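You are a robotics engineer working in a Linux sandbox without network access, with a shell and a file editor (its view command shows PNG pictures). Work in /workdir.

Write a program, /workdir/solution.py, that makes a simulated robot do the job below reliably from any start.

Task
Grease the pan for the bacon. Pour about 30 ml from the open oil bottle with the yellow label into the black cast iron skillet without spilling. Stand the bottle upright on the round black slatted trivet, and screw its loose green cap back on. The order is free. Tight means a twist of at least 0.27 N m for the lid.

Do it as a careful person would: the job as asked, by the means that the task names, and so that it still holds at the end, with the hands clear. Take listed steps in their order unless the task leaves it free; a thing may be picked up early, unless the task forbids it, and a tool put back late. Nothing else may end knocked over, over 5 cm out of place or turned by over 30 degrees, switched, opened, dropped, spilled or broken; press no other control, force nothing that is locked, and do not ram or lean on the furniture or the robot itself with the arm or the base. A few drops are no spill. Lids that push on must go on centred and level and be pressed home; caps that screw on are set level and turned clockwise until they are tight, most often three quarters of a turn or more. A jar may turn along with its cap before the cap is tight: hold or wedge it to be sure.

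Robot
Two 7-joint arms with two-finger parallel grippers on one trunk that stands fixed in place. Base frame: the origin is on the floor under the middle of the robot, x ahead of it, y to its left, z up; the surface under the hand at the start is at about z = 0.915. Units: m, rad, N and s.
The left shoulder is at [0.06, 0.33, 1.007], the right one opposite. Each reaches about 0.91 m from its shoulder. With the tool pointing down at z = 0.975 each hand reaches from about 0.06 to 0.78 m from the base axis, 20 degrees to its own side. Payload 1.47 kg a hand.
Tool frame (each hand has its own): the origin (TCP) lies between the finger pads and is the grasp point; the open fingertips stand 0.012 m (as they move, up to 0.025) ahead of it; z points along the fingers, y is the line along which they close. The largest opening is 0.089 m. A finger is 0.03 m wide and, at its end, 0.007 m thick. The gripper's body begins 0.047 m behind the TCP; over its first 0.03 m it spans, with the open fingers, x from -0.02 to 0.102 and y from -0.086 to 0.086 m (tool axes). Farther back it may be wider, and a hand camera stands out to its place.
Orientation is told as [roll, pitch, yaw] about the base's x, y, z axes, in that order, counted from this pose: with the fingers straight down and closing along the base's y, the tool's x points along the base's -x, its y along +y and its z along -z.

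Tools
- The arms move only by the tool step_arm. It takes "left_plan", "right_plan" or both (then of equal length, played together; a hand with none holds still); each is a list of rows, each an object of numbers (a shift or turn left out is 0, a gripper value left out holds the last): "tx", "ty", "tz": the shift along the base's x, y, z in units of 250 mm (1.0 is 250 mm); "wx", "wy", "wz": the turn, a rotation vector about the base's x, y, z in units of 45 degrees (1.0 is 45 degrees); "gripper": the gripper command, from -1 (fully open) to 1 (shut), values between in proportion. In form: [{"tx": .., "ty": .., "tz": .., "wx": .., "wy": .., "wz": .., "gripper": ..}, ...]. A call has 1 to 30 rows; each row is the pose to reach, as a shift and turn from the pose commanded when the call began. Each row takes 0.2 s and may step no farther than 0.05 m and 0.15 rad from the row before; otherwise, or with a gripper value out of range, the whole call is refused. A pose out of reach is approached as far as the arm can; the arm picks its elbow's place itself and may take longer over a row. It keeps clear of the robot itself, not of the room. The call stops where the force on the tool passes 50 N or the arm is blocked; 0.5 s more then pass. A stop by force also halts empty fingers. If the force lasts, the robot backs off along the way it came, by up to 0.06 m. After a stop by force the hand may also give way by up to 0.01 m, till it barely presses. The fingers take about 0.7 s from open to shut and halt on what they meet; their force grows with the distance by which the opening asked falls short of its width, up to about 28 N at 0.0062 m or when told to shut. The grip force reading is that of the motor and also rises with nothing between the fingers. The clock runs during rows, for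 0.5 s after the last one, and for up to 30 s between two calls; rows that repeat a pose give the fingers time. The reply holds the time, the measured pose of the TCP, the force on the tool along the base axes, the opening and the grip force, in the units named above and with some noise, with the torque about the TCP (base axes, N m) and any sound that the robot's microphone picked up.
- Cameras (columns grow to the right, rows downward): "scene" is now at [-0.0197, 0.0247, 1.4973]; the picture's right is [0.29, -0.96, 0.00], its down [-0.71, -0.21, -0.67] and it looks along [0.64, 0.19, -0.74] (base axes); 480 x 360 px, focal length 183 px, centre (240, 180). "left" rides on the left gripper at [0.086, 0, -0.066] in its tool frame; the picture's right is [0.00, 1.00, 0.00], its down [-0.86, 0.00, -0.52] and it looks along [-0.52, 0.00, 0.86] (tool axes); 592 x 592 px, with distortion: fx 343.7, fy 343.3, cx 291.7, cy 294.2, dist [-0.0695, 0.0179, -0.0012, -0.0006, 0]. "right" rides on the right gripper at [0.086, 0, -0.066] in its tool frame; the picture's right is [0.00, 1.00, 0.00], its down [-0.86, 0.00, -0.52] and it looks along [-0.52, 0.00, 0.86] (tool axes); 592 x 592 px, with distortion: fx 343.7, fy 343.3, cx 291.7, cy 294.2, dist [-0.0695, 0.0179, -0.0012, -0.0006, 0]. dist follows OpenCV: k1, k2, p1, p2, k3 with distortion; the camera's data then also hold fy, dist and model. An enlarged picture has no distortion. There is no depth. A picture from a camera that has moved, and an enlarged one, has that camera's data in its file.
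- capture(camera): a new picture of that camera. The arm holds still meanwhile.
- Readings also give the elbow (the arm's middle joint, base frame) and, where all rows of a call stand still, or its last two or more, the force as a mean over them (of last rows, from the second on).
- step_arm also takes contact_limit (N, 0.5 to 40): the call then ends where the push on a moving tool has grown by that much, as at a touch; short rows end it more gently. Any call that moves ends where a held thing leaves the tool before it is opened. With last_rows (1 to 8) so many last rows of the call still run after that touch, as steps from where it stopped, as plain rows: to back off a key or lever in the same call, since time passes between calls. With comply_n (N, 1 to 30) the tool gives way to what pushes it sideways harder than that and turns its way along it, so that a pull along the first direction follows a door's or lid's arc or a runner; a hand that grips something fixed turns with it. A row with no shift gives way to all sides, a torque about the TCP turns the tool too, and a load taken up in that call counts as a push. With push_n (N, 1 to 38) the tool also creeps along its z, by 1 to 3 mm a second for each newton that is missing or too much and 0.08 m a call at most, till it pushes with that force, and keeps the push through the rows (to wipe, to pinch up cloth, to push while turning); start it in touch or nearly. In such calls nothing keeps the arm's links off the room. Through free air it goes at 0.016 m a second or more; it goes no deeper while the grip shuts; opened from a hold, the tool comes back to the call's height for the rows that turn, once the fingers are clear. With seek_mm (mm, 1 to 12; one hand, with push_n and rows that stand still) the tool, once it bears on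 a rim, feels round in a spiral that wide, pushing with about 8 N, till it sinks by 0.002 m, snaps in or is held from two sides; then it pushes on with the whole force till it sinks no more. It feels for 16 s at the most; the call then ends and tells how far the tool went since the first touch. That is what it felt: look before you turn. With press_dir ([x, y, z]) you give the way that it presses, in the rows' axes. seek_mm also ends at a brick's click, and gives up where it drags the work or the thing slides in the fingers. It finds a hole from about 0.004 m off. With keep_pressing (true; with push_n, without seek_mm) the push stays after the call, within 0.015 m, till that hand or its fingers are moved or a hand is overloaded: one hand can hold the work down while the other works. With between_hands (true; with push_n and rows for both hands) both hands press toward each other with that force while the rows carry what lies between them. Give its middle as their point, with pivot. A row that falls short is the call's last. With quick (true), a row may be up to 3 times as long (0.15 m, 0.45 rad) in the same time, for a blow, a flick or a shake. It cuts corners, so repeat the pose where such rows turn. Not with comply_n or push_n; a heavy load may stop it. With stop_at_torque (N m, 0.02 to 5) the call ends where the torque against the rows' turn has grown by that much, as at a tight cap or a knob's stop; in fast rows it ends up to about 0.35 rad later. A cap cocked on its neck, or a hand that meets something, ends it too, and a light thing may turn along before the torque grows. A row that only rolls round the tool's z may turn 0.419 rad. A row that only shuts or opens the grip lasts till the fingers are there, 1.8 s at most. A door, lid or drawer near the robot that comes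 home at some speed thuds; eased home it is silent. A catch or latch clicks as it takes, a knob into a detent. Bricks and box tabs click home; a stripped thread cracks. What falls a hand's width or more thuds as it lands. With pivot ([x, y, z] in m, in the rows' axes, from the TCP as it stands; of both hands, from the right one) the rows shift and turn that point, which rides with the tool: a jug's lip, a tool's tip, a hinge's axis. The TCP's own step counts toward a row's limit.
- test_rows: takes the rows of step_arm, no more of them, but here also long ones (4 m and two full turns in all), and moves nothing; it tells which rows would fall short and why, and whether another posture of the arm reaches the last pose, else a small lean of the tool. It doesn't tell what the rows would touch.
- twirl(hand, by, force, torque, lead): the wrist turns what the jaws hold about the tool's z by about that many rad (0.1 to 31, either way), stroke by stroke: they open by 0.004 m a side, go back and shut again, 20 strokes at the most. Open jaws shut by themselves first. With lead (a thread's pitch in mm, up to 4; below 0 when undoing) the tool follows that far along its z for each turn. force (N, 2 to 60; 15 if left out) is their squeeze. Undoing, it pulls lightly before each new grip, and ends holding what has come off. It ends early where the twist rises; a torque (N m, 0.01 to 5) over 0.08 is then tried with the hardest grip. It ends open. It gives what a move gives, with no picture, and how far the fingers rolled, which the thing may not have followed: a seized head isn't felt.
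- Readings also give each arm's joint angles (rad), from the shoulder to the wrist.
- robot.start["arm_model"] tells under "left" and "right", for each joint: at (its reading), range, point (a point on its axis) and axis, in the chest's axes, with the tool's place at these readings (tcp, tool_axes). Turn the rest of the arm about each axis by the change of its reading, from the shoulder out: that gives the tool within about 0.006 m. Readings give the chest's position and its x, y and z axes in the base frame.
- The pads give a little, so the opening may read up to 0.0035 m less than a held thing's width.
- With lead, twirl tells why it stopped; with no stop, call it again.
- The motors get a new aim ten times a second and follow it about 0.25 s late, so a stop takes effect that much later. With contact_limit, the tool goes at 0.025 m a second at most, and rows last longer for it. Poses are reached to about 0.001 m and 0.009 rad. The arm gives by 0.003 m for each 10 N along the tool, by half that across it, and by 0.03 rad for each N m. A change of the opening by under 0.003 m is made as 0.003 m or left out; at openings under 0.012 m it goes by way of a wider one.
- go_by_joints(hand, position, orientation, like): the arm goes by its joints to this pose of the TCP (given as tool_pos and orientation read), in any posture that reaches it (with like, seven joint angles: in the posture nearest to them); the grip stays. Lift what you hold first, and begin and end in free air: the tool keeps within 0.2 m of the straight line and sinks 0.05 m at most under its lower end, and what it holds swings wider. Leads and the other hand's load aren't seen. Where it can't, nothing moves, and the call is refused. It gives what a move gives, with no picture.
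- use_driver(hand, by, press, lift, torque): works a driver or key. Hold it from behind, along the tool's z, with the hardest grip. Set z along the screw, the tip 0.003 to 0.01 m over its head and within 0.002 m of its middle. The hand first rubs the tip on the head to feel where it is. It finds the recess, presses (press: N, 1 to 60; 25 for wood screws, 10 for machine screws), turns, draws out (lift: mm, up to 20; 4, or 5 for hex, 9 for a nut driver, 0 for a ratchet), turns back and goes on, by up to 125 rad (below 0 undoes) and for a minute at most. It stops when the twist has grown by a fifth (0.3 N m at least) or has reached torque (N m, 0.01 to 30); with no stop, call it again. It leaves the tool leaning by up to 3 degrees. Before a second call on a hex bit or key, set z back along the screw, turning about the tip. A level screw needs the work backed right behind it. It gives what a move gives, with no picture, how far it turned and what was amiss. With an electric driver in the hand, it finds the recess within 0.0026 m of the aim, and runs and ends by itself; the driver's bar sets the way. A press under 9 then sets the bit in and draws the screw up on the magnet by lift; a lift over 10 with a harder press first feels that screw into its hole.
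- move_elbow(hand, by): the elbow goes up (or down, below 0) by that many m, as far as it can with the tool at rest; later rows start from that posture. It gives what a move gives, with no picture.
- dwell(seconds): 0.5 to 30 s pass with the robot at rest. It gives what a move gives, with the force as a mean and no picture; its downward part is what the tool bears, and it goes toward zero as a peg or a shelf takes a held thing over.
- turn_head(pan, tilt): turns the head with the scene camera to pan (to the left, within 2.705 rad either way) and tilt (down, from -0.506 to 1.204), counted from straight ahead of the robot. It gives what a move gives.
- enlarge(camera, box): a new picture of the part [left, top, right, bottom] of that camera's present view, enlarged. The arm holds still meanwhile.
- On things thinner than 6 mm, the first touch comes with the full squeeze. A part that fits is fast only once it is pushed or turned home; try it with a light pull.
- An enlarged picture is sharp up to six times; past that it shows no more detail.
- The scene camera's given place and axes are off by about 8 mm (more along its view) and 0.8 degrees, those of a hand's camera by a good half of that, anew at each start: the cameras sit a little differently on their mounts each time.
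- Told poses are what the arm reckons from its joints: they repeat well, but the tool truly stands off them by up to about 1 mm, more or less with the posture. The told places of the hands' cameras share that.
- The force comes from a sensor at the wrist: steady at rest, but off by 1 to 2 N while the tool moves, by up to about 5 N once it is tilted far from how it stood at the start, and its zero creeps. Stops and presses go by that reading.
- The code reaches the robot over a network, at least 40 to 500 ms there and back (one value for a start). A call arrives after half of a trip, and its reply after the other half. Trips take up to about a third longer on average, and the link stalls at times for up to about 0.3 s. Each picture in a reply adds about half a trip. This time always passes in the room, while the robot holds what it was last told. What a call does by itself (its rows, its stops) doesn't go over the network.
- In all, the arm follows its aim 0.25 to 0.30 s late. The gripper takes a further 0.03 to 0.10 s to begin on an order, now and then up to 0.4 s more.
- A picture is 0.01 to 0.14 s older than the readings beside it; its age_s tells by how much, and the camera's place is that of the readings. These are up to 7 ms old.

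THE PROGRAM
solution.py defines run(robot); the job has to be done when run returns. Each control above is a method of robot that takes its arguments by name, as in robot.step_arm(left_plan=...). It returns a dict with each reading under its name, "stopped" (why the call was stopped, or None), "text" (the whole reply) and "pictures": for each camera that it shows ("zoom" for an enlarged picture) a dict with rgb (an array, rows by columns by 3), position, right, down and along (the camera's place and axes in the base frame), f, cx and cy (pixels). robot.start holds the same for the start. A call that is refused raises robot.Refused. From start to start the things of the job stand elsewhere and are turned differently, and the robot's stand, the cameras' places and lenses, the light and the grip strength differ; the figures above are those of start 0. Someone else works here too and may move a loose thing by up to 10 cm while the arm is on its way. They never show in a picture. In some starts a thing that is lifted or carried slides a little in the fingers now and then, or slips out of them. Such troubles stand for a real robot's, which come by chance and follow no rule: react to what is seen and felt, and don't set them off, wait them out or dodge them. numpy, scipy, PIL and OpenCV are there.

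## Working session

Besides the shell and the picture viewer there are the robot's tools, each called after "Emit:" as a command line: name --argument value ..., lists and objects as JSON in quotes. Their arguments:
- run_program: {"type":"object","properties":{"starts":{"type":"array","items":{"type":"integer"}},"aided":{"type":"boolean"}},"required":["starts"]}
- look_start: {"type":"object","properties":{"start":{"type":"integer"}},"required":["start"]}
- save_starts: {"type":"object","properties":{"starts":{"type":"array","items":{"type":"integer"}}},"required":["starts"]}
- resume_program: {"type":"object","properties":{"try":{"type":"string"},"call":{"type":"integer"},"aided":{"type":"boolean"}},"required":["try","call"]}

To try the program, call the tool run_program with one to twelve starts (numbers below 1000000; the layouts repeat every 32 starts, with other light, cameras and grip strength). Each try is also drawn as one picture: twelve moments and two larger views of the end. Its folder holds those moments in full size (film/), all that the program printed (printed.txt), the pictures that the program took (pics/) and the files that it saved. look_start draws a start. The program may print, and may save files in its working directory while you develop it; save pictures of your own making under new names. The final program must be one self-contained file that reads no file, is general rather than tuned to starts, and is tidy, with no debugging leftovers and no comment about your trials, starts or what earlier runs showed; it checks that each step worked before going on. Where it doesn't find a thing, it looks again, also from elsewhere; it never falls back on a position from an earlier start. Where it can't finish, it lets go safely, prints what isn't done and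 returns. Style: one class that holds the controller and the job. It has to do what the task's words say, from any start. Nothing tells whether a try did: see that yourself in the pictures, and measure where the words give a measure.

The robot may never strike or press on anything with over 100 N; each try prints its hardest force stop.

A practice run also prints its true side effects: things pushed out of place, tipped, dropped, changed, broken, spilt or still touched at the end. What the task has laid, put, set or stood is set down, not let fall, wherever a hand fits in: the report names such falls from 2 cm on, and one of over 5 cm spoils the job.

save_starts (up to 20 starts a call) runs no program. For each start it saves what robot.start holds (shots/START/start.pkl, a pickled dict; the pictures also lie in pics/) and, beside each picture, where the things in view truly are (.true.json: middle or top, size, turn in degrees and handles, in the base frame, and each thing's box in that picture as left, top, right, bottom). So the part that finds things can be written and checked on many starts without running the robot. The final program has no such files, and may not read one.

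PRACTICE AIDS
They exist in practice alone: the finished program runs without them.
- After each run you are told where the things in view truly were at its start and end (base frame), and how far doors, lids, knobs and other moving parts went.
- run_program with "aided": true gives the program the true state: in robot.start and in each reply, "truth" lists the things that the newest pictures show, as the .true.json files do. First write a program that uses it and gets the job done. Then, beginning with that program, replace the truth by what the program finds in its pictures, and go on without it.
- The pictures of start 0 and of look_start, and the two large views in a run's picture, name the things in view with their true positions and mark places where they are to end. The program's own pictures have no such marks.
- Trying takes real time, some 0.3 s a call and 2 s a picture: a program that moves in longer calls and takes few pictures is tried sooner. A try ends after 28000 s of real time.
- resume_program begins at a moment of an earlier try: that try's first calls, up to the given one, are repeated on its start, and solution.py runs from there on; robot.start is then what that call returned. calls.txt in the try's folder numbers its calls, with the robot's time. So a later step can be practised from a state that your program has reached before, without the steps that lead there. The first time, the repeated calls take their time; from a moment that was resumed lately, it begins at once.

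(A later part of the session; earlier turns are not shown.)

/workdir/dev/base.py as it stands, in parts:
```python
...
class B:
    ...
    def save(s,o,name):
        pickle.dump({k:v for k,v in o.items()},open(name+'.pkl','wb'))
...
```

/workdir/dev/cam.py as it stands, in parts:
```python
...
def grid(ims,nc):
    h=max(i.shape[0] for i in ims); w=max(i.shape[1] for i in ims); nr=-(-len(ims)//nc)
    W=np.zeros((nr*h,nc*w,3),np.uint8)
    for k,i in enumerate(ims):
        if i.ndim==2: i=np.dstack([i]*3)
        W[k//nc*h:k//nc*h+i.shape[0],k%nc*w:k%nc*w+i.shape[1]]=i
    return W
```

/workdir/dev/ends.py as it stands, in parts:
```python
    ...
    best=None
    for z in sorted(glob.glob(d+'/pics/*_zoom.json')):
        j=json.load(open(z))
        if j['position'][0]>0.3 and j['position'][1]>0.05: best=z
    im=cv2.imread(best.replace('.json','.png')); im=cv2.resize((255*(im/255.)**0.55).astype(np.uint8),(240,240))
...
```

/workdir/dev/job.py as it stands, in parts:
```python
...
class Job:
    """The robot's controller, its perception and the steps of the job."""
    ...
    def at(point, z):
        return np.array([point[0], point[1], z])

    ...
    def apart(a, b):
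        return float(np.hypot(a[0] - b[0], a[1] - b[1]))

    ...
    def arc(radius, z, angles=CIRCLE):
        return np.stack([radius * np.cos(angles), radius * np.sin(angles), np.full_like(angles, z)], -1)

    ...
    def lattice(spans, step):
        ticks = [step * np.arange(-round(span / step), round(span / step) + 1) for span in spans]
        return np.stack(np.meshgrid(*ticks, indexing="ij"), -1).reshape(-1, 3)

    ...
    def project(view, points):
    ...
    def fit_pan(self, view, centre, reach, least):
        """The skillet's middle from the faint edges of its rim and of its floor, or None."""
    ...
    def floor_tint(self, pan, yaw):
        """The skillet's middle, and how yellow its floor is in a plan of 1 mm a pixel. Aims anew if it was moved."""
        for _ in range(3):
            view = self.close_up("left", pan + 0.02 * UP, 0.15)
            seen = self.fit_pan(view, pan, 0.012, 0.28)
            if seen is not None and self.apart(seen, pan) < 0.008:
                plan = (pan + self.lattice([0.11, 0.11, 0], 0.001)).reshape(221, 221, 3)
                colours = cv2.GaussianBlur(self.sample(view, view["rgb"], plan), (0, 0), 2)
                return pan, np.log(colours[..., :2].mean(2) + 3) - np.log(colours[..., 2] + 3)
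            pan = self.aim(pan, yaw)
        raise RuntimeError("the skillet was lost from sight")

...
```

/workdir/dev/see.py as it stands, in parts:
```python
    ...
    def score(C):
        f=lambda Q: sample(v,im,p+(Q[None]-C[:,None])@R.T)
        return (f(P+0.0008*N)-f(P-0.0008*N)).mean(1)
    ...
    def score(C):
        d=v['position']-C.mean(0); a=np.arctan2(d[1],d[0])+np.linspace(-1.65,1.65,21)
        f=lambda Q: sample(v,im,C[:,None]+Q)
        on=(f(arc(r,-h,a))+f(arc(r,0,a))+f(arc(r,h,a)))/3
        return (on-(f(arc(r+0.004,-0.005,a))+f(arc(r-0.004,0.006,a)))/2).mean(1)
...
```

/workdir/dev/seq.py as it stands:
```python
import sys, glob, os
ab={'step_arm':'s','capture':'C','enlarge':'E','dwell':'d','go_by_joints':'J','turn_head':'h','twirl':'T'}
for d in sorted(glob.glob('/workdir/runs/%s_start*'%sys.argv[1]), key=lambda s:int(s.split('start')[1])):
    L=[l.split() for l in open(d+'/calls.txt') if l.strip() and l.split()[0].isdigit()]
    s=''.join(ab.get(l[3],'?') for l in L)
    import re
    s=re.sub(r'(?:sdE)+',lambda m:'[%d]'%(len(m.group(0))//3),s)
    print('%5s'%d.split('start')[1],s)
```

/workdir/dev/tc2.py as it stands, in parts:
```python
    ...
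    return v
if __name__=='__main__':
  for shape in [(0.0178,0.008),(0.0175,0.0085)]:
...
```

View /workdir/runs/035_start256007/film.png

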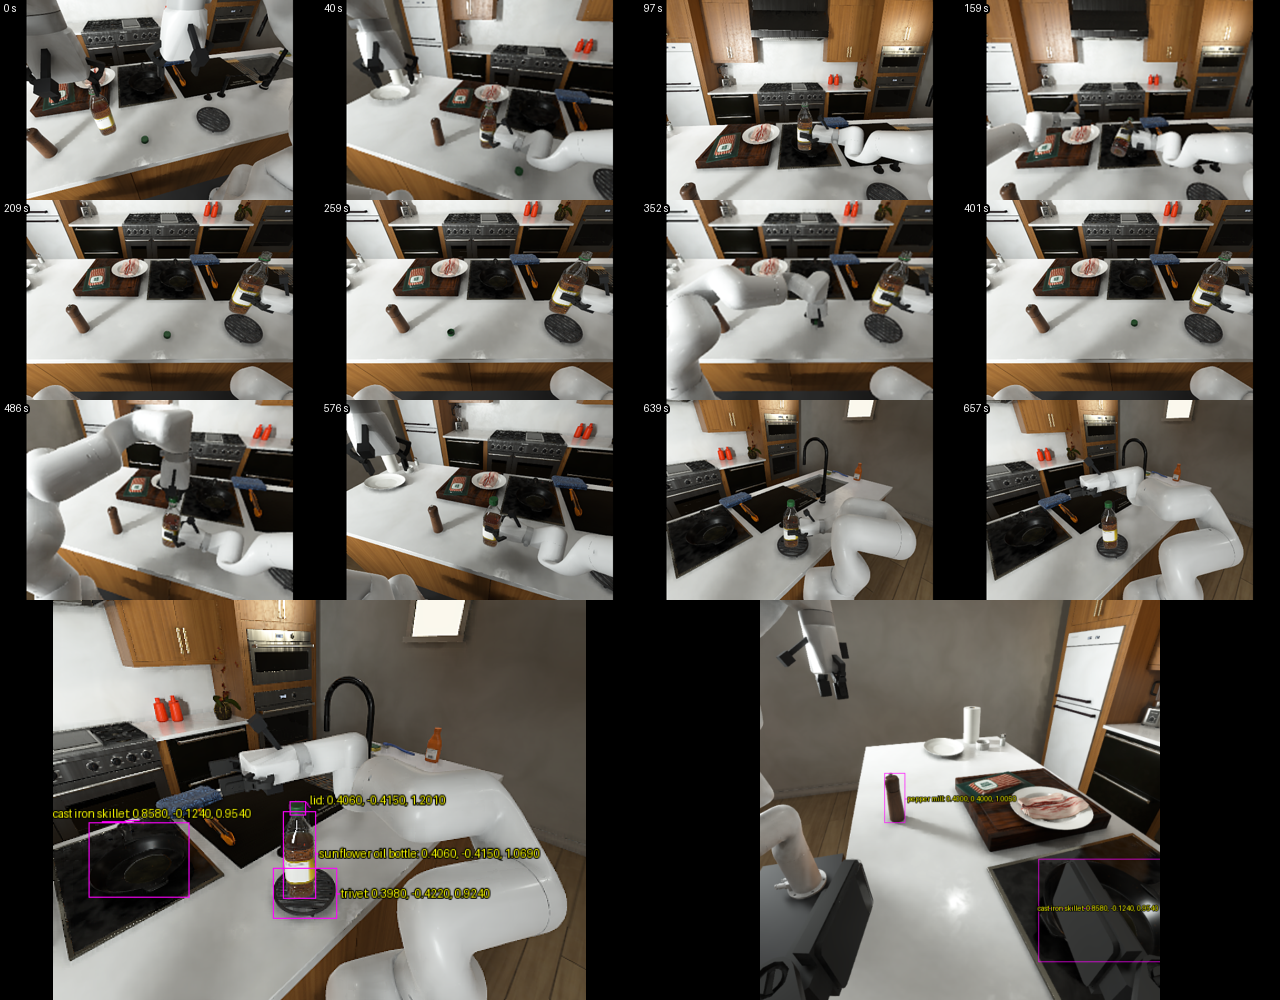

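View /workdir/dev/ends35.png

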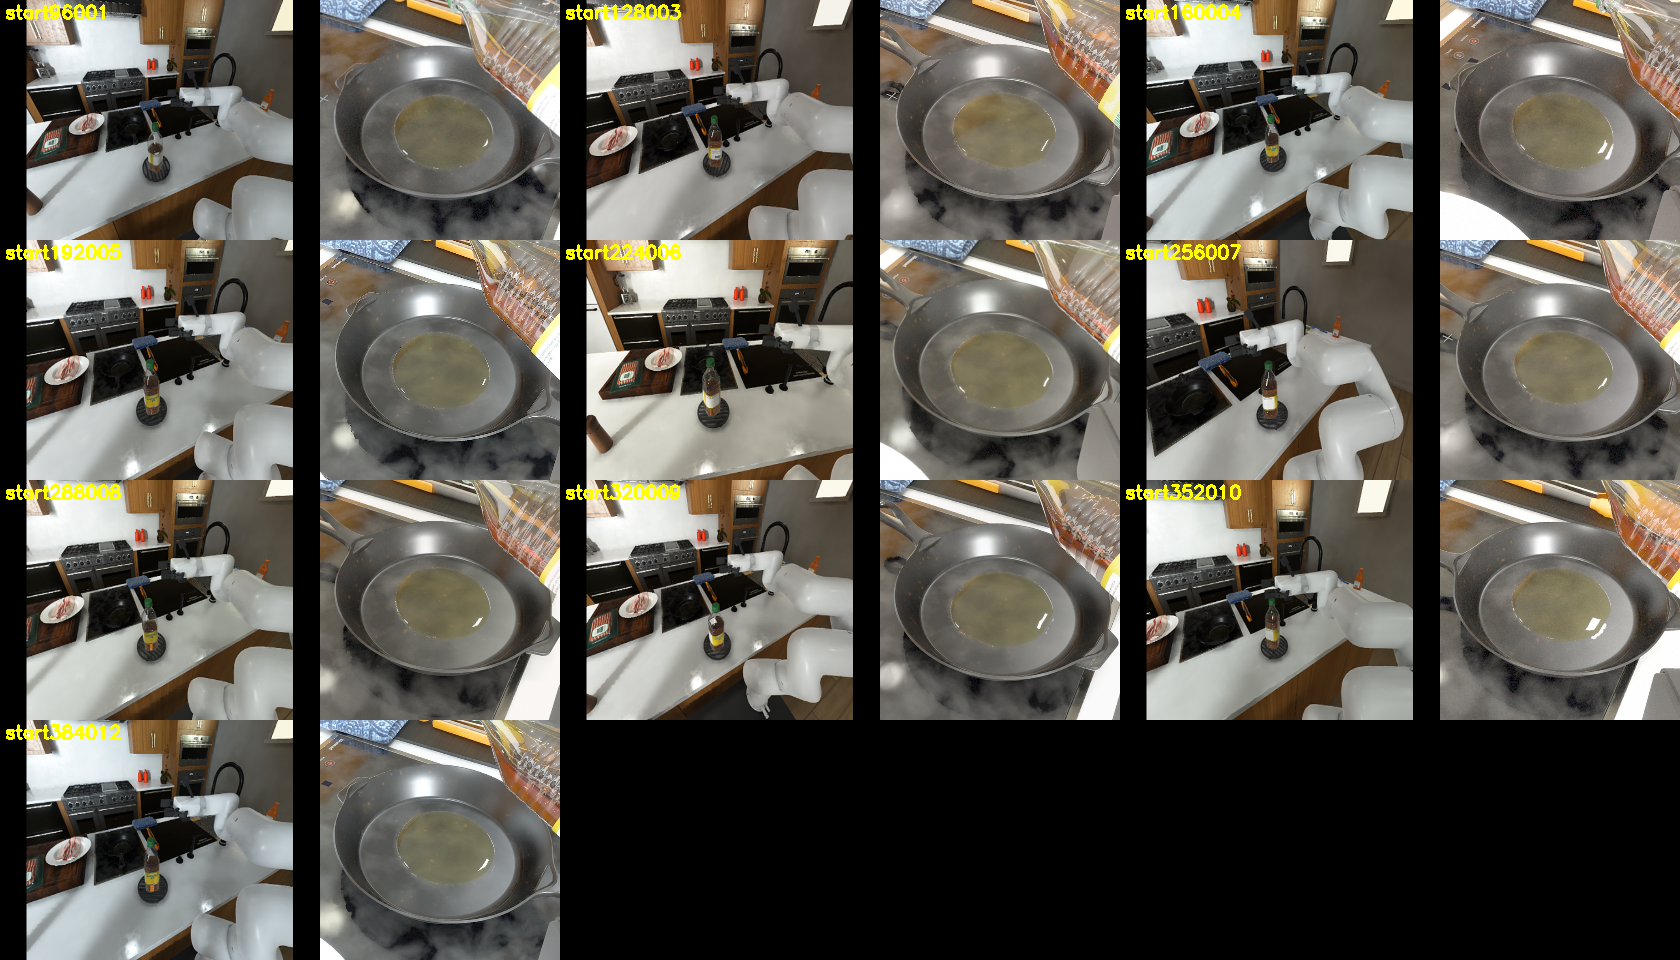

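View /workdir/dev/ends36.png

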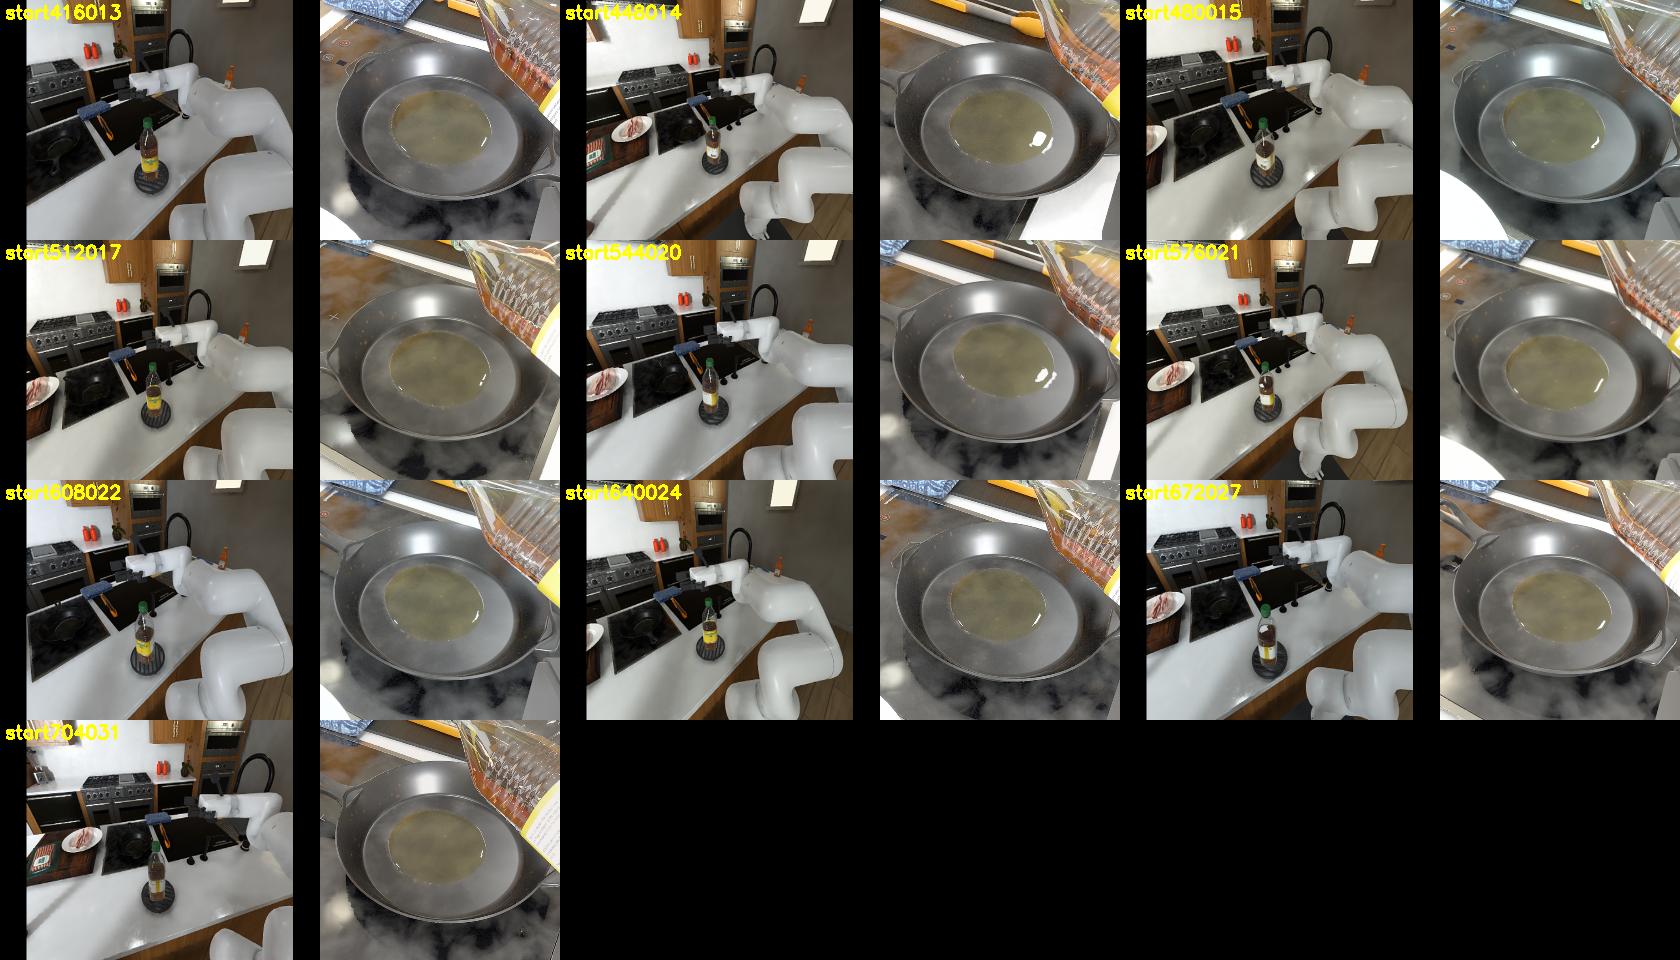

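```bash
cd /workdir; cat > dev/pf.py <<'E'
import sys, glob, json, cv2, numpy as np
sys.path.insert(0,'/workdir/dev'); import job, cam
J=job.Job.__new__(job.Job)
def load(z):
    v=json.load(open(z)); v['rgb']=cv2.imread(z.replace('.json','.png'))[...,::-1]
    v['axes']=np.array([v['right'],v['down'],v['along']],float); v['eye']=np.array(v['position'],float); return v
keep={}
def search(score,centre,spans,step,least,axes=np.eye(3)):
    keep['score']=score; p=job.Job.search(J,score,centre,spans,step,-9,axes); keep['v']=score(p[None])[0]; return p
J.search=search
if __name__=='__main__':
    d=sys.argv[1]; guess=np.array([float(sys.argv[2]),float(sys.argv[3]),0.928]); ims=[]
    for z in sorted(glob.glob('/workdir/runs/'+d+'/pics/*_zoom.json')):
        v=load(z)
        if not (v['eye'][0]>0.3 and v['eye'][1]>0.05): continue
        uv=J.project(v,guess)
        if np.abs(uv-[v['rgb'].shape[1]/2,v['rgb'].shape[0]/2]).max()>120: continue
        p=J.fit_pan(v,guess,0.04,0); print(z[-13:-5],np.round(p[:2],4),'%.2f'%keep['v'])
        if len(ims)<2 and (not ims or np.linalg.norm(p-p0)>0.007):
            p0=p; im=cam.gam(v['rgb'],0.55).copy()
            for r,zz in (job.PAN_RIM,job.PAN_FLOOR):
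                for u in J.project(v,J.at(p,0)+J.arc(r,zz)): cv2.circle(im,tuple(np.round(u).astype(int)),1,(255,0,0),-1)
            ims.append(im); g=keep['score'](guess+J.lattice([0.04,0.04,0],0.001)).reshape(81,81)
    ims.append(cv2.resize((np.clip(g/0.6,0,1)*255).astype(np.uint8),(592,592),interpolation=cv2.INTER_NEAREST))
    cam.save(cam.grid(ims,3))
E
python dev/pf.py 036_start704031 0.795 -0.034
```

```text
046_zoom [ 0.7986 -0.0256] 0.74
051_zoom [ 0.798  -0.0263] 0.62
053_zoom [ 0.7988 -0.0282] 0.64
057_zoom [ 0.7989 -0.0282] 0.62
060_zoom [ 0.7986 -0.0259] 0.65
064_zoom [ 0.7995 -0.0263] 0.65
066_zoom [ 0.7988 -0.0256] 0.64
067_zoom [ 0.7993 -0.0263] 0.66
069_zoom [ 0.7991 -0.0258] 0.65
070_zoom [ 0.7986 -0.0256] 0.64
074_zoom [ 0.7986 -0.0254] 0.65
078_zoom [ 0.7982 -0.0258] 0.63
080_zoom [ 0.7993 -0.0288] 0.64
081_zoom [ 0.7995 -0.0288] 0.63
083_zoom [ 0.7991 -0.0284] 0.63
086_zoom [ 0.7986 -0.0258] 0.60
087_zoom [ 0.7988 -0.0256] 0.62
091_zoom [ 0.7999 -0.0271] 0.62
093_zoom [ 0.7993 -0.0248] 0.62
094_zoom [ 0.7999 -0.0274] 0.63
096_zoom [ 0.7993 -0.025 ] 0.62
097_zoom [ 0.7989 -0.0254] 0.62
101_zoom [ 0.8002 -0.0265] 0.62
105_zoom [ 0.7988 -0.0258] 0.62
108_zoom [ 0.7989 -0.0258] 0.62
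112_zoom [ 0.7989 -0.0256] 0.62
115_zoom [ 0.7991 -0.0258] 0.62
```

View /workdir/dev/v.png

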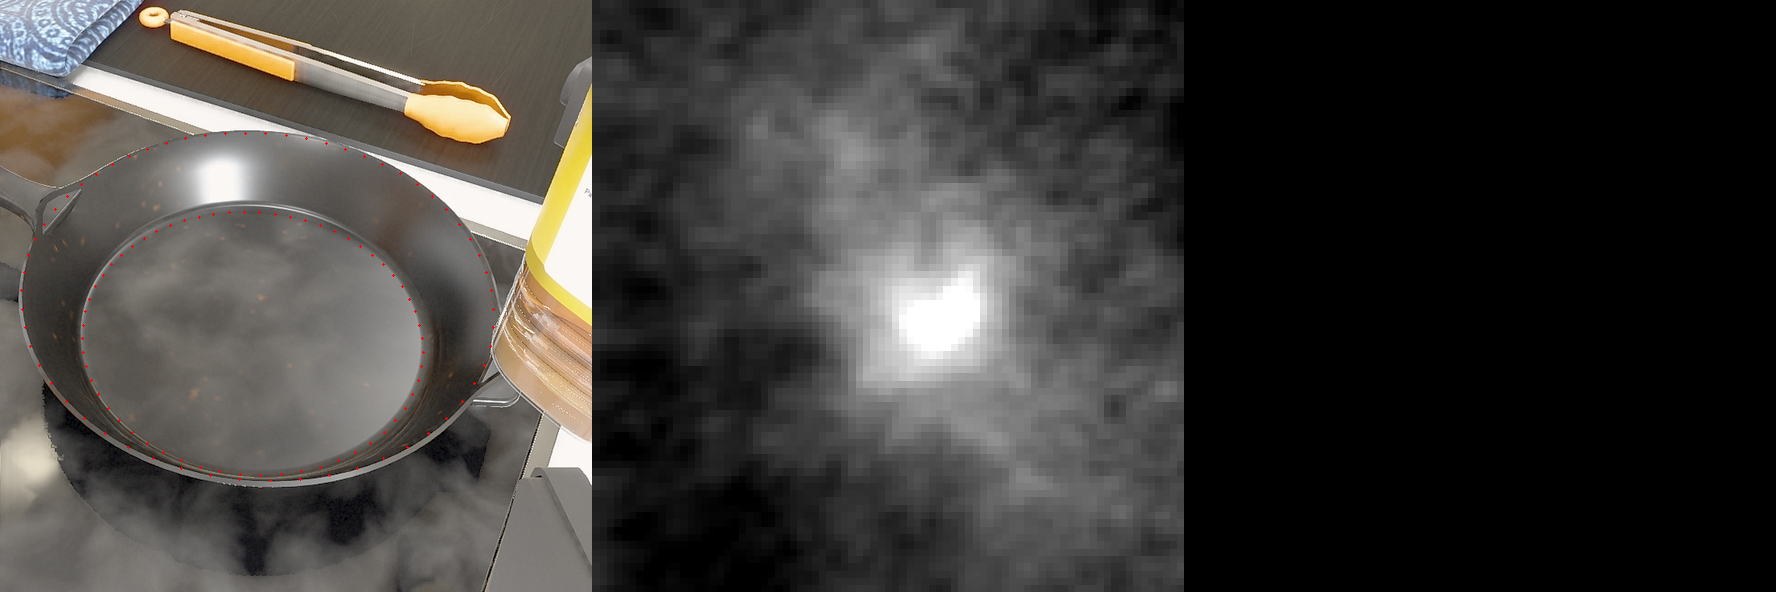

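```bash
cd /workdir; python - <<'E'
s=open('dev/job.py').read()
old='''            seen = self.fit_pan(view, pan, 0.012, 0.28)
            if seen is not None and self.apart(seen, pan) < 0.008:
'''
new='''            seen = self.fit_pan(view, pan, 0.04, 0.28)
            if seen is not None and self.apart(seen, pan) < 0.016:
'''
assert old in s
open('dev/job.py','w').write(s.replace(old,new))
E
cp dev/job.py dev/job_v7.py; cat dev/exp_move.py; cat dev/job.py dev/harness.py dev/exp_move.py > solution.py
```

```text
# first estimate of each thing is shifted, as if it had been moved after it was seen
def _shifted(name, size):
    f = getattr(Job, name); n = [0]
    def g(s, *a, **k):
        r = f(s, *a, **k); n[0] += 1
        if n[0] == (2 if name == 'find_cap' else 1):
            ang = np.random.default_rng(int(abs(r[0]) * 1e5)).uniform(0, 6.28)
            r = r + size * np.array([np.cos(ang), np.sin(ang), 0]); _log(s, 'SHIFTED', name, _fmt(r))
        return r
    setattr(Job, name, g)
for _n in ('find_bottle', 'find_cap', 'find_pan', 'find_trivet'): _shifted(_n, 0.09)
_tight = Job.tighten_cap; _T = [0]
def _t(s, neck, least):
    r = _tight(s, neck, least); _T[0] += 1
    return r and _T[0] > 1
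Job.tighten_cap = _t
```

Emit:
run_program --starts '[704031,12,15,18]' --aided true

```text
start 704031: the program ran to its end; ended at 414 s after 209 calls; force stops 0; side effects: none; picture: runs/037_start704031/film.png
truly, at the start (base frame, m): sunflower oil bottle middle [0.395, 0.189, 1.051], turned 83.0 degrees; cast iron skillet middle [0.849, -0.03, 0.954], turned 4.0 degrees; trivet top [0.419, -0.121, 0.933], turned 59.0 degrees; lid middle [0.36, 0.07, 0.924], turned -90.0 degrees; trivet middle [0.419, -0.121, 0.924], turned 59.0 degrees
truly, at the end (base frame, m): sunflower oil bottle middle [0.418, -0.114, 1.069], turned 81.0 degrees; cast iron skillet middle [0.849, -0.03, 0.954], turned 4.0 degrees; lid middle [0.418, -0.114, 1.201], turned 48.0 degrees; pepper mill middle [0.4, 0.5, 1.005], turned -90.0 degrees; soap pump middle [0.584, -0.512, 1.053], slid to -0.0 (shut 0.0, open 0.014); trivet middle [0.419, -0.121, 0.924], turned 59.0 degrees; disposer button middle [0.578, -0.392, 0.933], slid to -0.0 (shut 0.0, open 0.006)
truly, parts that move: soap pump slides from 0 (shut) to 14 (open) mm: -0 at the start, -0 to -0 on the way, -0 at the end; soap spout collar turns from 0 (shut) to 60 (open) degrees: 0 at the start, 0 to 0 on the way, 0 at the end; disposer button slides from 0 (shut) to 6 (open) mm: -0 at the start, -0 to -0 on the way, -0 at the end; hob plus key slides from 0 (shut) to 2 (open) mm: -0 at the start, -0 to -0 on the way, -0 at the end; hob minus key slides from 0 (shut) to 2 (open) mm: -0 at the start, -0 to -0 on the way, -0 at the end
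About 30 ml of oil are in the skillet.
All done.

start 12: the program ran to its end; ended at 532 s after 276 calls; force stops 0; side effects: none; picture: runs/037_start12/film.png
truly, at the start (base frame, m): sunflower oil bottle middle [0.444, 0.152, 1.051], turned -119.0 degrees; cast iron skillet middle [0.765, -0.053, 0.954], turned 175.0 degrees; trivet top [0.418, -0.184, 0.933], turned -116.0 degrees; lid middle [0.31, 0.02, 0.924], turned -90.0 degrees; trivet middle [0.418, -0.184, 0.924], turned -116.0 degrees; pepper mill middle [0.35, 0.45, 1.005], turned -90.0 degrees
truly, at the end (base frame, m): sunflower oil bottle middle [0.415, -0.178, 1.069], turned -103.0 degrees; cast iron skillet middle [0.765, -0.053, 0.954], turned 175.0 degrees; lid middle [0.415, -0.178, 1.201], turned 48.0 degrees; pepper mill middle [0.35, 0.45, 1.005], turned -90.0 degrees; trivet middle [0.418, -0.184, 0.924], turned -116.0 degrees; soap pump middle [0.534, -0.562, 1.053], slid to -0.0 (shut 0.0, open 0.014); disposer button middle [0.528, -0.442, 0.933], slid to -0.0 (shut 0.0, open 0.006)
truly, parts that move: soap pump slides from 0 (shut) to 14 (open) mm: -0 at the start, -0 to -0 on the way, -0 at the end; disposer button slides from 0 (shut) to 6 (open) mm: -0 at the start, -0 to -0 on the way, -0 at the end; large zone key slides from 0 (shut) to 2 (open) mm: -0 at the start, -0 to -0 on the way, -0 at the end; hob minus key slides from 0 (shut) to 2 (open) mm: -0 at the start, -0 to -0 on the way, -0 at the end
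About 30 ml of oil are in the skillet.
All done.

start 15: the program ran to its end; ended at 449 s after 226 calls; force stops 0; side effects: none; picture: runs/037_start15/film.png
truly, at the start (base frame, m): sunflower oil bottle middle [0.454, 0.316, 1.051], turned 133.0 degrees; cast iron skillet middle [0.75, 0.034, 0.954], turned 179.0 degrees; trivet top [0.357, -0.234, 0.933], turned 21.0 degrees; soap pump middle [0.534, -0.512, 1.053], slid to -0.0 (shut 0.0, open 0.014); soap spout collar middle [0.534, -0.496, 1.031], turned to 0.0 degrees (shut 0.0, open 60.0); trivet middle [0.357, -0.234, 0.924], turned 21.0 degrees; lid middle [0.31, 0.07, 0.924], turned -90.0 degrees; disposer button middle [0.528, -0.392, 0.933], slid to -0.0 (shut 0.0, open 0.006); pepper mill middle [0.35, 0.5, 1.005], turned -90.0 degrees
truly, at the end (base frame, m): sunflower oil bottle middle [0.357, -0.237, 1.069], turned 132.0 degrees; cast iron skillet middle [0.75, 0.034, 0.954], turned 179.0 degrees; lid middle [0.357, -0.237, 1.201], turned -10.0 degrees; pepper mill middle [0.35, 0.5, 1.005], turned -90.0 degrees; soap pump middle [0.534, -0.512, 1.053], slid to -0.0 (shut 0.0, open 0.014); trivet middle [0.357, -0.234, 0.924], turned 21.0 degrees; disposer button middle [0.528, -0.392, 0.933], slid to -0.0 (shut 0.0, open 0.006)
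truly, parts that move: soap pump slides from 0 (shut) to 14 (open) mm: -0 at the start, -0 to -0 on the way, -0 at the end; soap spout collar turns from 0 (shut) to 60 (open) degrees: 0 at the start, 0 to 0 on the way, 0 at the end; disposer button slides from 0 (shut) to 6 (open) mm: -0 at the start, -0 to -0 on the way, -0 at the end; hob minus key slides from 0 (shut) to 2 (open) mm: -0 at the start, -0 to -0 on the way, -0 at the end; hob plus key slides from 0 (shut) to 2 (open) mm: -0 at the start, -0 to -0 on the way, -0 at the end; large zone key slides from 0 (shut) to 2 (open) mm: -0 at the start, -0 to -0 on the way, -0 at the end
About 30 ml of oil are in the skillet.
All done.

start 18: the program ran to its end; ended at 535 s after 242 calls; force stops 0; side effects: oil broken; picture: runs/037_start18/film.png
truly, at the start (base frame, m): sunflower oil bottle middle [0.475, 0.059, 1.051], turned -134.0 degrees; cast iron skillet middle [0.822, -0.05, 0.954], turned 39.0 degrees; trivet top [0.37, -0.232, 0.933], turned -114.0 degrees; trivet middle [0.37, -0.232, 0.924], turned -114.0 degrees; lid middle [0.36, -0.03, 0.924], turned -90.0 degrees; pepper mill middle [0.4, 0.4, 1.005], turned -90.0 degrees
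truly, at the end (base frame, m): sunflower oil bottle middle [0.365, -0.229, 1.069], turned -99.0 degrees; cast iron skillet middle [0.822, -0.05, 0.954], turned 39.0 degrees; lid middle [0.365, -0.229, 1.201], turned 53.0 degrees; pepper mill middle [0.4, 0.4, 1.005], turned -90.0 degrees; trivet middle [0.37, -0.232, 0.924], turned -114.0 degrees
truly, parts that move: soap pump slides from 0 (shut) to 14 (open) mm: -0 at the start, -0 to -0 on the way, -0 at the end; disposer button slides from 0 (shut) to 6 (open) mm: -0 at the start, -0 to -0 on the way, -0 at the end
About 31 ml of oil are in the skillet.
All done.
```

```bash
cd /workdir; cp dev/job.py solution.py; cmp dev/job.py dev/job_v7.py && echo clean; python dev/sumr.py 037 | cut -c1-900; python dev/seq.py 037 | sed 's/hCE/e/g'; n=$(grep -n "take_cap ()" runs/037_start18/trace.txt | head -1 | cut -d: -f1); tail -n +$n runs/037_start18/trace.txt | cut -c1-330 | grep -v "search\|see_cap_in_hand\|fit_ring" | head -90
```

```text
clean
7_start12 trivet 0.46 pan 0.40 ring 0.15 calibr 51.54 cap 0.62 | 1,2,1,1,1,1,1,1,1,1,1,2,2,2,8,13,18,22,28,30
     fit_ring LOW 0.15@19.3; reach_bottle False@19.3;   55.1['stopped in row 11 (right hand): the held thing left the tool; the commanded pose is now the measured one']; check_hold False@60.4; slid[24, -1, 3]@117.0; slid[24, 0, 4]@134.5; slid[23, 0, 3]@139.9; slid[24, 0, 4]@150.6; slid[23, 0, 4]@161.5; slid[18, 0, 2]@167.0; slid[18, 0, 2]@172.4; slid[18, 0, 2]@183.1; slid[19, 0, 3]@193.8; slid[13, 0, 2]@244.7; grip_cap False@253.6; slid[12, 0, 2]@300.4; slid[13, 0, 2]@310.4; cap_is_seated False@333.6; seek[0.0002, 0.0003, -0.0116]; twirl ['4.66'] z1.2015; twirl ['-5.777']stopped: it has come off its thread and is still held'] z1.2097; cap_is_seated False@432.7; seek[0.0008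, 0.003, -0.0115]; twirl ['4.66'] z1.2014; is_over_trivet False@498.6; slid[21, 0, 4]@504.4; slid[22, 0, 4]@508.4; slid[22, 0, 4]@519.7
7_start15 trivet 0.44 pan 0.23 ring 0.09 calibr 39.22 cap 0.59 | 0,0,0,0,1,6,10,13,25,30
     fit_ring LOW 0.09@18.6; reach_bottle False@18.6; fit_pan LOW 0.23@68.6; grip_cap False@153.2; cap_is_seated False@235.0; seek[-0.0009, 0.0001, 0.0001]; twirl ['4.625'] z1.2018; twirl ['-5.777']stopped: it has come off its thread and is still held'] z1.2108; cap_is_seated False@351.1; seek[0.0015, 0.0007, -0.0115]; twirl ['5.533'] z1.2004; is_over_trivet False@416.6
7_start18 trivet 0.42 pan 0.40 ring 0.09 calibr 56.90 cap 0.70 | 0,0,0,0,0,3,7,12,16,23,27,31
     fit_ring LOW 0.09@22.9; reach_bottle False@22.9; grip_cap False@198.2; slid[26, 0, 3]@254.5; slid[24, 0, 3]@281.1; cap_is_seated False@310.9; seek[0.0015, 0.0019, -0.0115]; twirl ['4.224'] z1.2026; twirl ['-5.603']stopped: it has come off its thread and is still held'] z1.2109; cap_is_seated False@423.6; seek[0.0009, 0.003, -0.0114]; twirl ['4.206'] z1.2016; is_over_trivet False@496.1
art704031 trivet 0.39 pan 0.45 ring 0.02 calibr 41.48 cap 0.62 | 0,0,0,0,4,10,18,23,30
     fit_ring LOW 0.02@18.2; reach_bottle False@18.2; grip_cap False@149.9; twirl ['4.224'] z1.2016; twirl ['-5.777']stopped: it has come off its thread and is still held'] z1.2094; twirl ['4.66'] z1.2009; is_over_trivet False@381.8
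   12 JsJhCehCessCsshCessCsCssEsEdssdsssshCessCsCsEsEdssedseJsCECssEEdE[20]ssssJCsehCCCCssCsssJCCssCsCsssssssCsCssssessdsdesEsdsdsdsdsCsCsCsCsCssTTssCssJsCsCsCsCsCssTsssJEsesehCsshCsehCssdsdehCsssse
   15 JsJhCehCessCsshCessCsCsssEsEdssedseJsCEECssEEdE[10]ssssJCsehCCCCssCsssJCCssCsCssssssCsCsssessdsdsesdsdsdsdsdsdsCsCssCsCsCsssTTssCssJsCsCsCsCsCsssTsssJEsesehCsshCsehCssdsdCsssse
   18 JsJhCehCessCsshCessCsCssEsEdssedseJsCECssEEsEEdE[12]ssssJCsehCCCCssCsssJCCssCsCssssssssCsCsssessdsdsdsdsdssdsdesEsdsdsdsdsCsCsCsCsCssssTTssCssJsCsCsCsCsCssTsssJEsesehCsshCsehCssdsdCsssse
704031 JsJhCehCessCsshCessCsCsEsEdssedseJsCECssEEdE[9]ssssJCsehCCCCssCsssJCCssCsCssssssCsCsssessdsdsesdsdsdsCsCsssCsCssTTssCssJsCsCsCsCssTsssJEsesehCsshCsehCssdsdCsssse
 241.0   take_cap () -> None
 254.5     face ([0.4127, 0.1057, 1.2838]) -> None
 254.5     TRUE bottle [0.412, 0.103, 1.178] -115.0 1 in hand [0.0258, 0.0, 0.0032]
 254.5     TRUE lid [0.39, 0.269, 1.233] -90.0 0 in hand [0.0006, -0.0002, 0.0167]
 254.5    check_hold () -> True
 254.5   carry ([0.41, 0.1, 0.915]) -> None
 260.6    CALL 142 step_arm [0.4107, 0.0989, 1.0385] [0.3897, 0.2696, 1.2498] ["stopped in row 9 (right hand): the force on the tool changed by as much as was asked; the commanded pose now lies on the row's line, as far along as the tool got"]
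 261.9     weight () -> 8.09
 264.8     weight () -> 7.91
 267.5     weight () -> 7.65
 270.2     weight () -> 7.6
 273.0     weight () -> 7.51
 274.3    lower_until (2) -> False
 275.6    CALL 153 step_arm [0.4116, 0.0998, 1.0284] [0.3896, 0.2697, 1.2497] ["stopped in row 2 (right hand): the force on the tool changed by as much as was asked; the commanded pose now lies on the row's line, as far along as the tool got"]
 277.0     weight () -> 4.17
 279.6     weight () -> 0.83
 279.6    lower_until (2) -> True
 281.1     face ([0.4125, 0.1037, 1.1598]) -> None
 281.1     TRUE bottle [0.412, 0.102, 1.052] -107.0 0 in hand [0.0237, -0.0003, 0.0027]
 281.1    check_hold () -> True
 281.1   set_down (0.915) -> None
 285.0    grip (right,0.0887) -> 0.0887
 285.0    face ([0.4117, 0.099, 1.1695]) -> None
 288.2     weight () -> -0.03
 290.1     grip (right,0) -> 0.0673
 290.1    shut_on_bottle () -> True
 290.1   grip_anew () -> True
 291.5    weight () -> -0.59
 294.3    weight () -> -8.64
 297.0    weight () -> -11.66
 297.0   lower_until (-10) -> True
 300.2    TRUE lid [0.414, 0.1, 1.228] -90.0 0 in hand [0.0003, -0.0006, 0.0169]
 305.4    TRUE lid [0.408, 0.103, 1.231] -177.0 0 in hand [0.0005, -0.0006, 0.0134]
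 305.4   locate_neck () -> [0.411, 0.1014]
 307.6    TRUE lid [0.411, 0.101, 1.209] -175.0 1 in hand [0.0003, -0.0005, 0.0101]
 310.9    CALL 176 step_arm [0.4121, 0.0993, 1.0186] [0.4111, 0.1009, 1.2075] ["stopped in row 9 (left hand): the force on the tool changed by as much as was asked; the commanded pose now lies on the row's line, as far along as the tool got"]
 310.9     TRUE lid [0.411, 0.101, 1.197] -175.0 1 in hand [0.0001, 0.0001, 0.0105]
 310.9    cap_is_seated () -> False
 318.8    CALL 178 step_arm [0.4127, 0.0994, 1.0184] [0.4121, 0.1037, 1.196] ['the left tool went since the first touch: [0.0015, 0.0019, -0.0115]', 'stopped in row 3 (left hand): it sank and bears again, or is held from two sides; the commanded pose is now the measured one']
 318.8     TRUE lid [0.412, 0.103, 1.186] -175.0 0 in hand [0.0001, -0.0007, 0.01]
 318.8    cap_is_seated () -> True
 318.8   seat_cap ([0.411, 0.1014]) -> True
 322.1    grip (left,0.046) -> 0.0461
 361.6    CALL 184 twirl [0.4128, 0.0991, 1.0182] [0.413, 0.1023, 1.2026] ['fingers rolled: 4.224', 'strokes: 4', 'stopped: the twist at the wrist rose to the torque asked for']
 361.6   tighten_cap ([0.411, 0.1014],2) -> True
 393.2    CALL 185 twirl [0.4125, 0.0988, 1.0181] [0.4127, 0.1018, 1.2109] ['fingers rolled: -5.603', 'strokes: 4', 'stopped: it has come off its thread and is still held']
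 395.0    grip (left,0) -> 0.0365
 398.2    TRUE lid [0.413, 0.102, 1.23] -119.0 0 in hand [-0.0005, 0.0001, 0.0202]
 398.2   take_cap_off () -> None
 409.5    change_posture (left,[0.28, 0.42, 1.34],<arr>,(0,-0.4,0,1.4,0,2,-2)) -> None
 409.5   rest_left () -> None
 413.0    TRUE lid [0.413, 0.098, 1.241] 45.0 0 in hand [-0.0, -0.0006, 0.0062]
 418.2    TRUE lid [0.41, 0.103, 1.227] -45.0 0 in hand [-0.0008, 0.0001, 0.0059]
 418.2   locate_neck () -> [0.4112, 0.1]
 420.4    TRUE lid [0.411, 0.1, 1.205] -45.0 0 in hand [-0.0002, -0.0004, 0.0063]
 423.6    CALL 198 step_arm [0.4125, 0.0986, 1.0181] [0.4112, 0.1002, 1.203] ["stopped in row 8 (left hand): the force on the tool changed by as much as was asked; the commanded pose now lies on the row's line, as far along as the tool got"]
 423.6     TRUE lid [0.411, 0.1, 1.197] -45.0 0 in hand [0.0002, -0.0002, 0.006]
 423.6    cap_is_seated () -> False
 432.3    CALL 200 step_arm [0.4122, 0.0986, 1.0181] [0.4119, 0.103, 1.1916] ['the left tool went since the first touch: [0.0009, 0.003, -0.0114]', 'heard: crack', 'stopped in row 3 (left hand): it sank and bears again, or is held from two sides; the commanded pose is now the measured one']
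 432.3     TRUE lid [0.412, 0.103, 1.186] -45.0 0 in hand [-0.0001, 0.0, 0.0056]
 432.3    cap_is_seated () -> True
 432.3   seat_cap ([0.4112, 0.1]) -> True
 434.9    grip (left,0.046) -> 0.0455
 471.5    CALL 204 twirl [0.4122, 0.0986, 1.018] [0.4112, 0.1025, 1.2016] ['fingers rolled: 4.206', 'strokes: 4', 'stopped: the twist at the wrist rose to the torque asked for']
 471.5   tighten_cap ([0.4112, 0.1],2) -> True
 473.7   grip (left,0.0887) -> 0.0887
 481.8    change_posture (left,[0.28, 0.42, 1.34],<arr>,(0,-0.4,0,1.4,0,2,-2)) -> None
 481.8   rest_left () -> None
 481.8   face ([0.4121, 0.0983, 1.1695]) -> None
 481.8   TRUE lid [0.412, 0.102, 1.183] 47.0 0 
 481.8  cap_bottle () -> True
 481.8 persist (<locals>) -> True
 487.2     face ([0.4122, 0.099, 1.2847]) -> None
 487.2     TRUE bottle [0.412, 0.102, 1.183] -104.0 0 in hand [0.0331, -0.0007, 0.0037]
 487.2     TRUE lid [0.413, 0.103, 1.314] 47.0 0 
 487.2    check_hold () -> True
 487.2   take_bottle () -> None
 493.2     face ([0.3916, -0.1415, 1.2982]) -> None
 493.2     TRUE bottle [0.391, -0.144, 1.183] -96.0 1 in hand [0.0331, -0.0006, 0.0037]
 493.2     TRUE lid [0.391, -0.142, 1.314] 55.0 1 
 493.2    check_hold () -> True
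 493.2   carry ([0.3913, -0.1474, 0.928]) -> None
 496.1    face ([0.3913, -0.1474, 0.928]) -> None
 496.1    fit_trivet (<view 72>,[0.3913, -0.1474, 0.928],(0.128,0.128,0),0.22) -> [0.3673, -0.2339, 0.928]
 496.1   is_over_trivet (0.007) -> False
 501.3   rest_right () -> None
 502.8    TRUE bottle [0.441, -0.256, 1.353] -111.0 1 in hand [0.0335, -0.0006, 0.0042]
 502.8    TRUE lid [0.442, -0.254, 1.484] 41.0 1 
 502.8    fit_trivet (<view 73>,(0.47,-0.1),(0.3,0.55,0),0.5) -> [0.3655, -0.2325, 0.928]
 502.8   find_trivet () -> [0.3655, -0.2325, 0.928]
```

View /workdir/runs/037_start18/film.png

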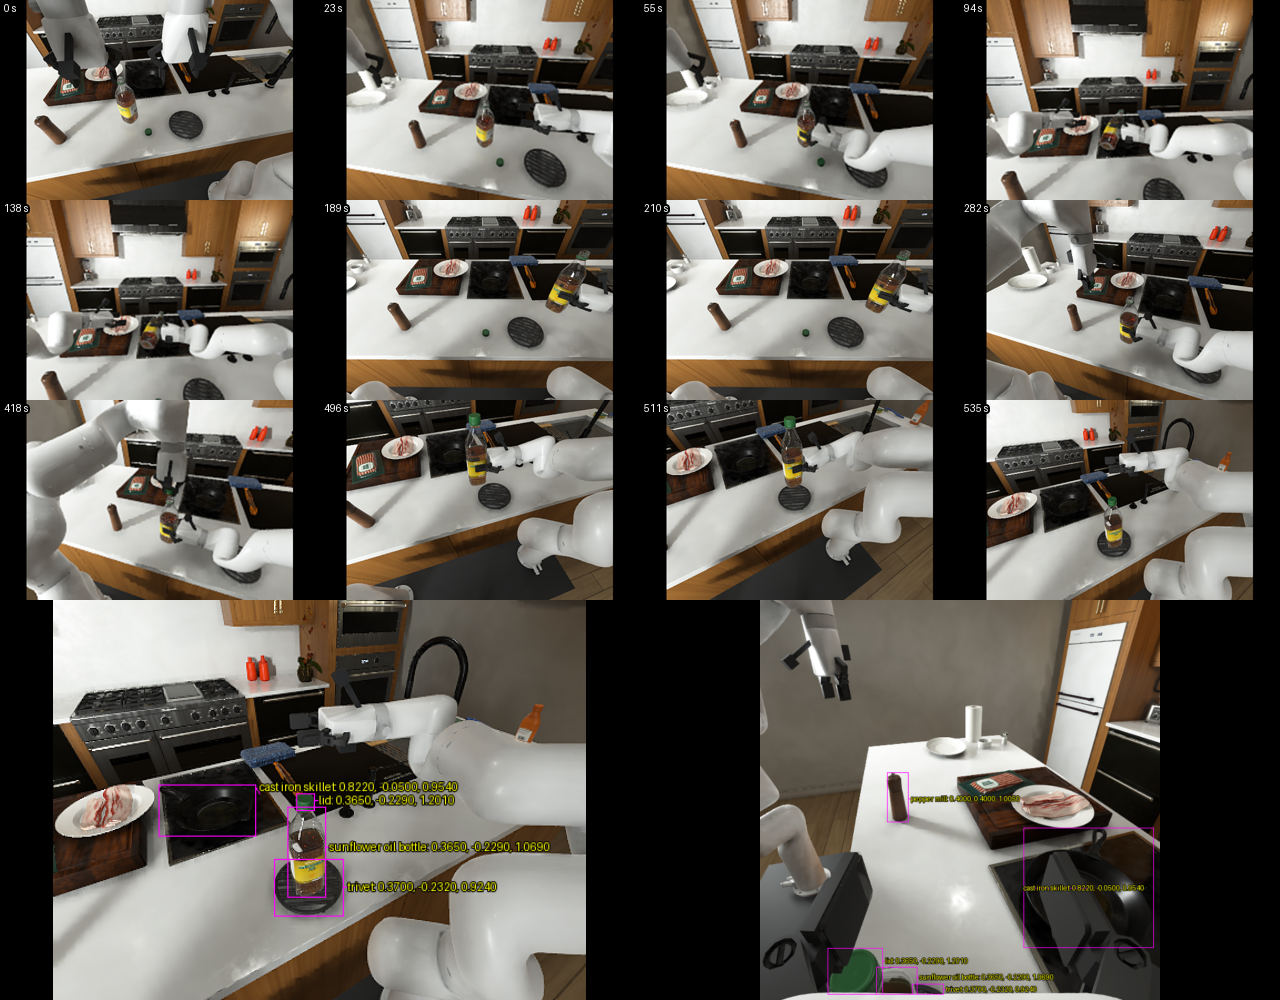

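```bash
cd /workdir; grep -l "crack" runs/*/trace.txt; awk '$1>405 && $1<433' runs/037_start18/trace.txt | grep "see_cap_in_hand" | cut -c1-80; sed -n 192,203p runs/037_start18/calls.txt; python - <<'E'
import glob,re
out=[]
for f in sorted(glob.glob('/workdir/runs/0[23]*/trace.txt')):
    last=None
    for l in open(f):
        if 'TRUE lid' in l and 'in hand' in l: last=eval(l[l.index('in hand')+8:])[2]
        if re.search(r' seat_cap ',l) and last is not None: out.append((last,f.split('/')[-2],l.split()[0]))
out.sort(); print(len(out),'seatings'); print(out[:10]); print('median',out[len(out)//2][0],'max',out[-1][0])
E
cd dev; python - <<'E'
import cam,re,numpy as np,cv2
L=[l for l in open('/workdir/runs/037_start18/trace.txt') if 'see_cap_in_hand' in l]
ims=[]
for l in L:
    t=float(l.split()[0]); n=int(re.search(r'view (\d+)',l)[1])
    if t in (300.2,318.8,420.4,423.6,432.3):
        d=cam.load('037_start18','v%03d'%n); im=cv2.resize(d['pic']['rgb'][260:480,186:406],(440,440),interpolation=cv2.INTER_CUBIC)
        st=d['st']; print(t,{k:st[k] for k in ('left_width','left_wrist_force','left_ft_torque','right_width','right_wrist_force','right_ft_torque','left_gripper_force','right_gripper_force')})
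        cv2.putText(im,str(t),(5,20),0,0.7,(255,0,0),2); ims.append(im)
cam.save(cam.grid(ims,3))
E
```

```text
runs/037_start18/trace.txt
 413.0    see_cap_in_hand (<view 62>) -> True
 418.2    see_cap_in_hand (<view 63>) -> True
 420.4    see_cap_in_hand (<view 64>) -> True
 423.6     see_cap_in_hand (<view 65>) -> True
 432.3     see_cap_in_hand (<view 66>) -> True
192 413.0 s step_arm
193 413.4 s capture
194 418.2 s step_arm
195 418.5 s capture
196 420.4 s step_arm
197 420.9 s capture
198 423.6 s step_arm
199 423.9 s capture
200 432.3 s step_arm
201 432.7 s capture
202 434.9 s step_arm
203 436.2 s step_arm
59 seatings
[(0.0056, '037_start18', '432.3'), (0.0069, '033_start116', '264.5'), (0.01, '037_start18', '318.8'), (0.0109, '028_start30', '549.0'), (0.0115, '033_start22411', '206.9'), (0.0125, '033_start16009', '190.7'), (0.0134, '028_start14', '387.8'), (0.0137, '026_start26', '239.1'), (0.0139, '026_start10', '219.7'), (0.014, '026_start7', '240.4')]
median 0.0175 max 0.0262
300.2 {'left_width': 0.0365, 'left_wrist_force': [-0.1, 0.6, -0.1], 'left_ft_torque': [-0.07, -0.03, 0.0], 'right_width': 0.0673, 'right_wrist_force': [-2.9, -3.9, 10.5], 'right_ft_torque': [0.08, 0.27, -0.12], 'left_gripper_force': 27.8, 'right_gripper_force': 25.8}
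318.8 {'left_width': 0.036, 'left_wrist_force': [0.5, -0.1, 0.2], 'left_ft_torque': [-0.11, -0.02, 0.01], 'right_width': 0.0667, 'right_wrist_force': [-0.9, 0.7, -0.2], 'right_ft_torque': [-0.09, 0.01, -0.24], 'left_gripper_force': 27.7, 'right_gripper_force': 25.0}
420.4 {'left_width': 0.036, 'left_wrist_force': [-0.2, 0.5, -0.1], 'left_ft_torque': [-0.07, -0.02, 0.0], 'right_width': 0.0667, 'right_wrist_force': [-1.1, -0.3, -0.9], 'right_ft_torque': [0.11, 0.03, -0.11], 'left_gripper_force': 27.5, 'right_gripper_force': 24.7}
423.6 {'left_width': 0.036, 'left_wrist_force': [-0.3, 0.5, 0.5], 'left_ft_torque': [-0.07, -0.04, 0.0], 'right_width': 0.0667, 'right_wrist_force': [-0.8, 1.2, -0.6], 'right_ft_torque': [0.16, -0.03, -0.23], 'left_gripper_force': 27.5, 'right_gripper_force': 24.5}
432.3 {'left_width': 0.036, 'left_wrist_force': [0.1, -0.1, 0.5], 'left_ft_torque': [-0.06, -0.03, -0.02], 'right_width': 0.0655, 'right_wrist_force': [-1.2, 1.0, -0.8], 'right_ft_torque': [0.11, 0.01, -0.15], 'left_gripper_force': 28.5, 'right_gripper_force': 26.1}
```

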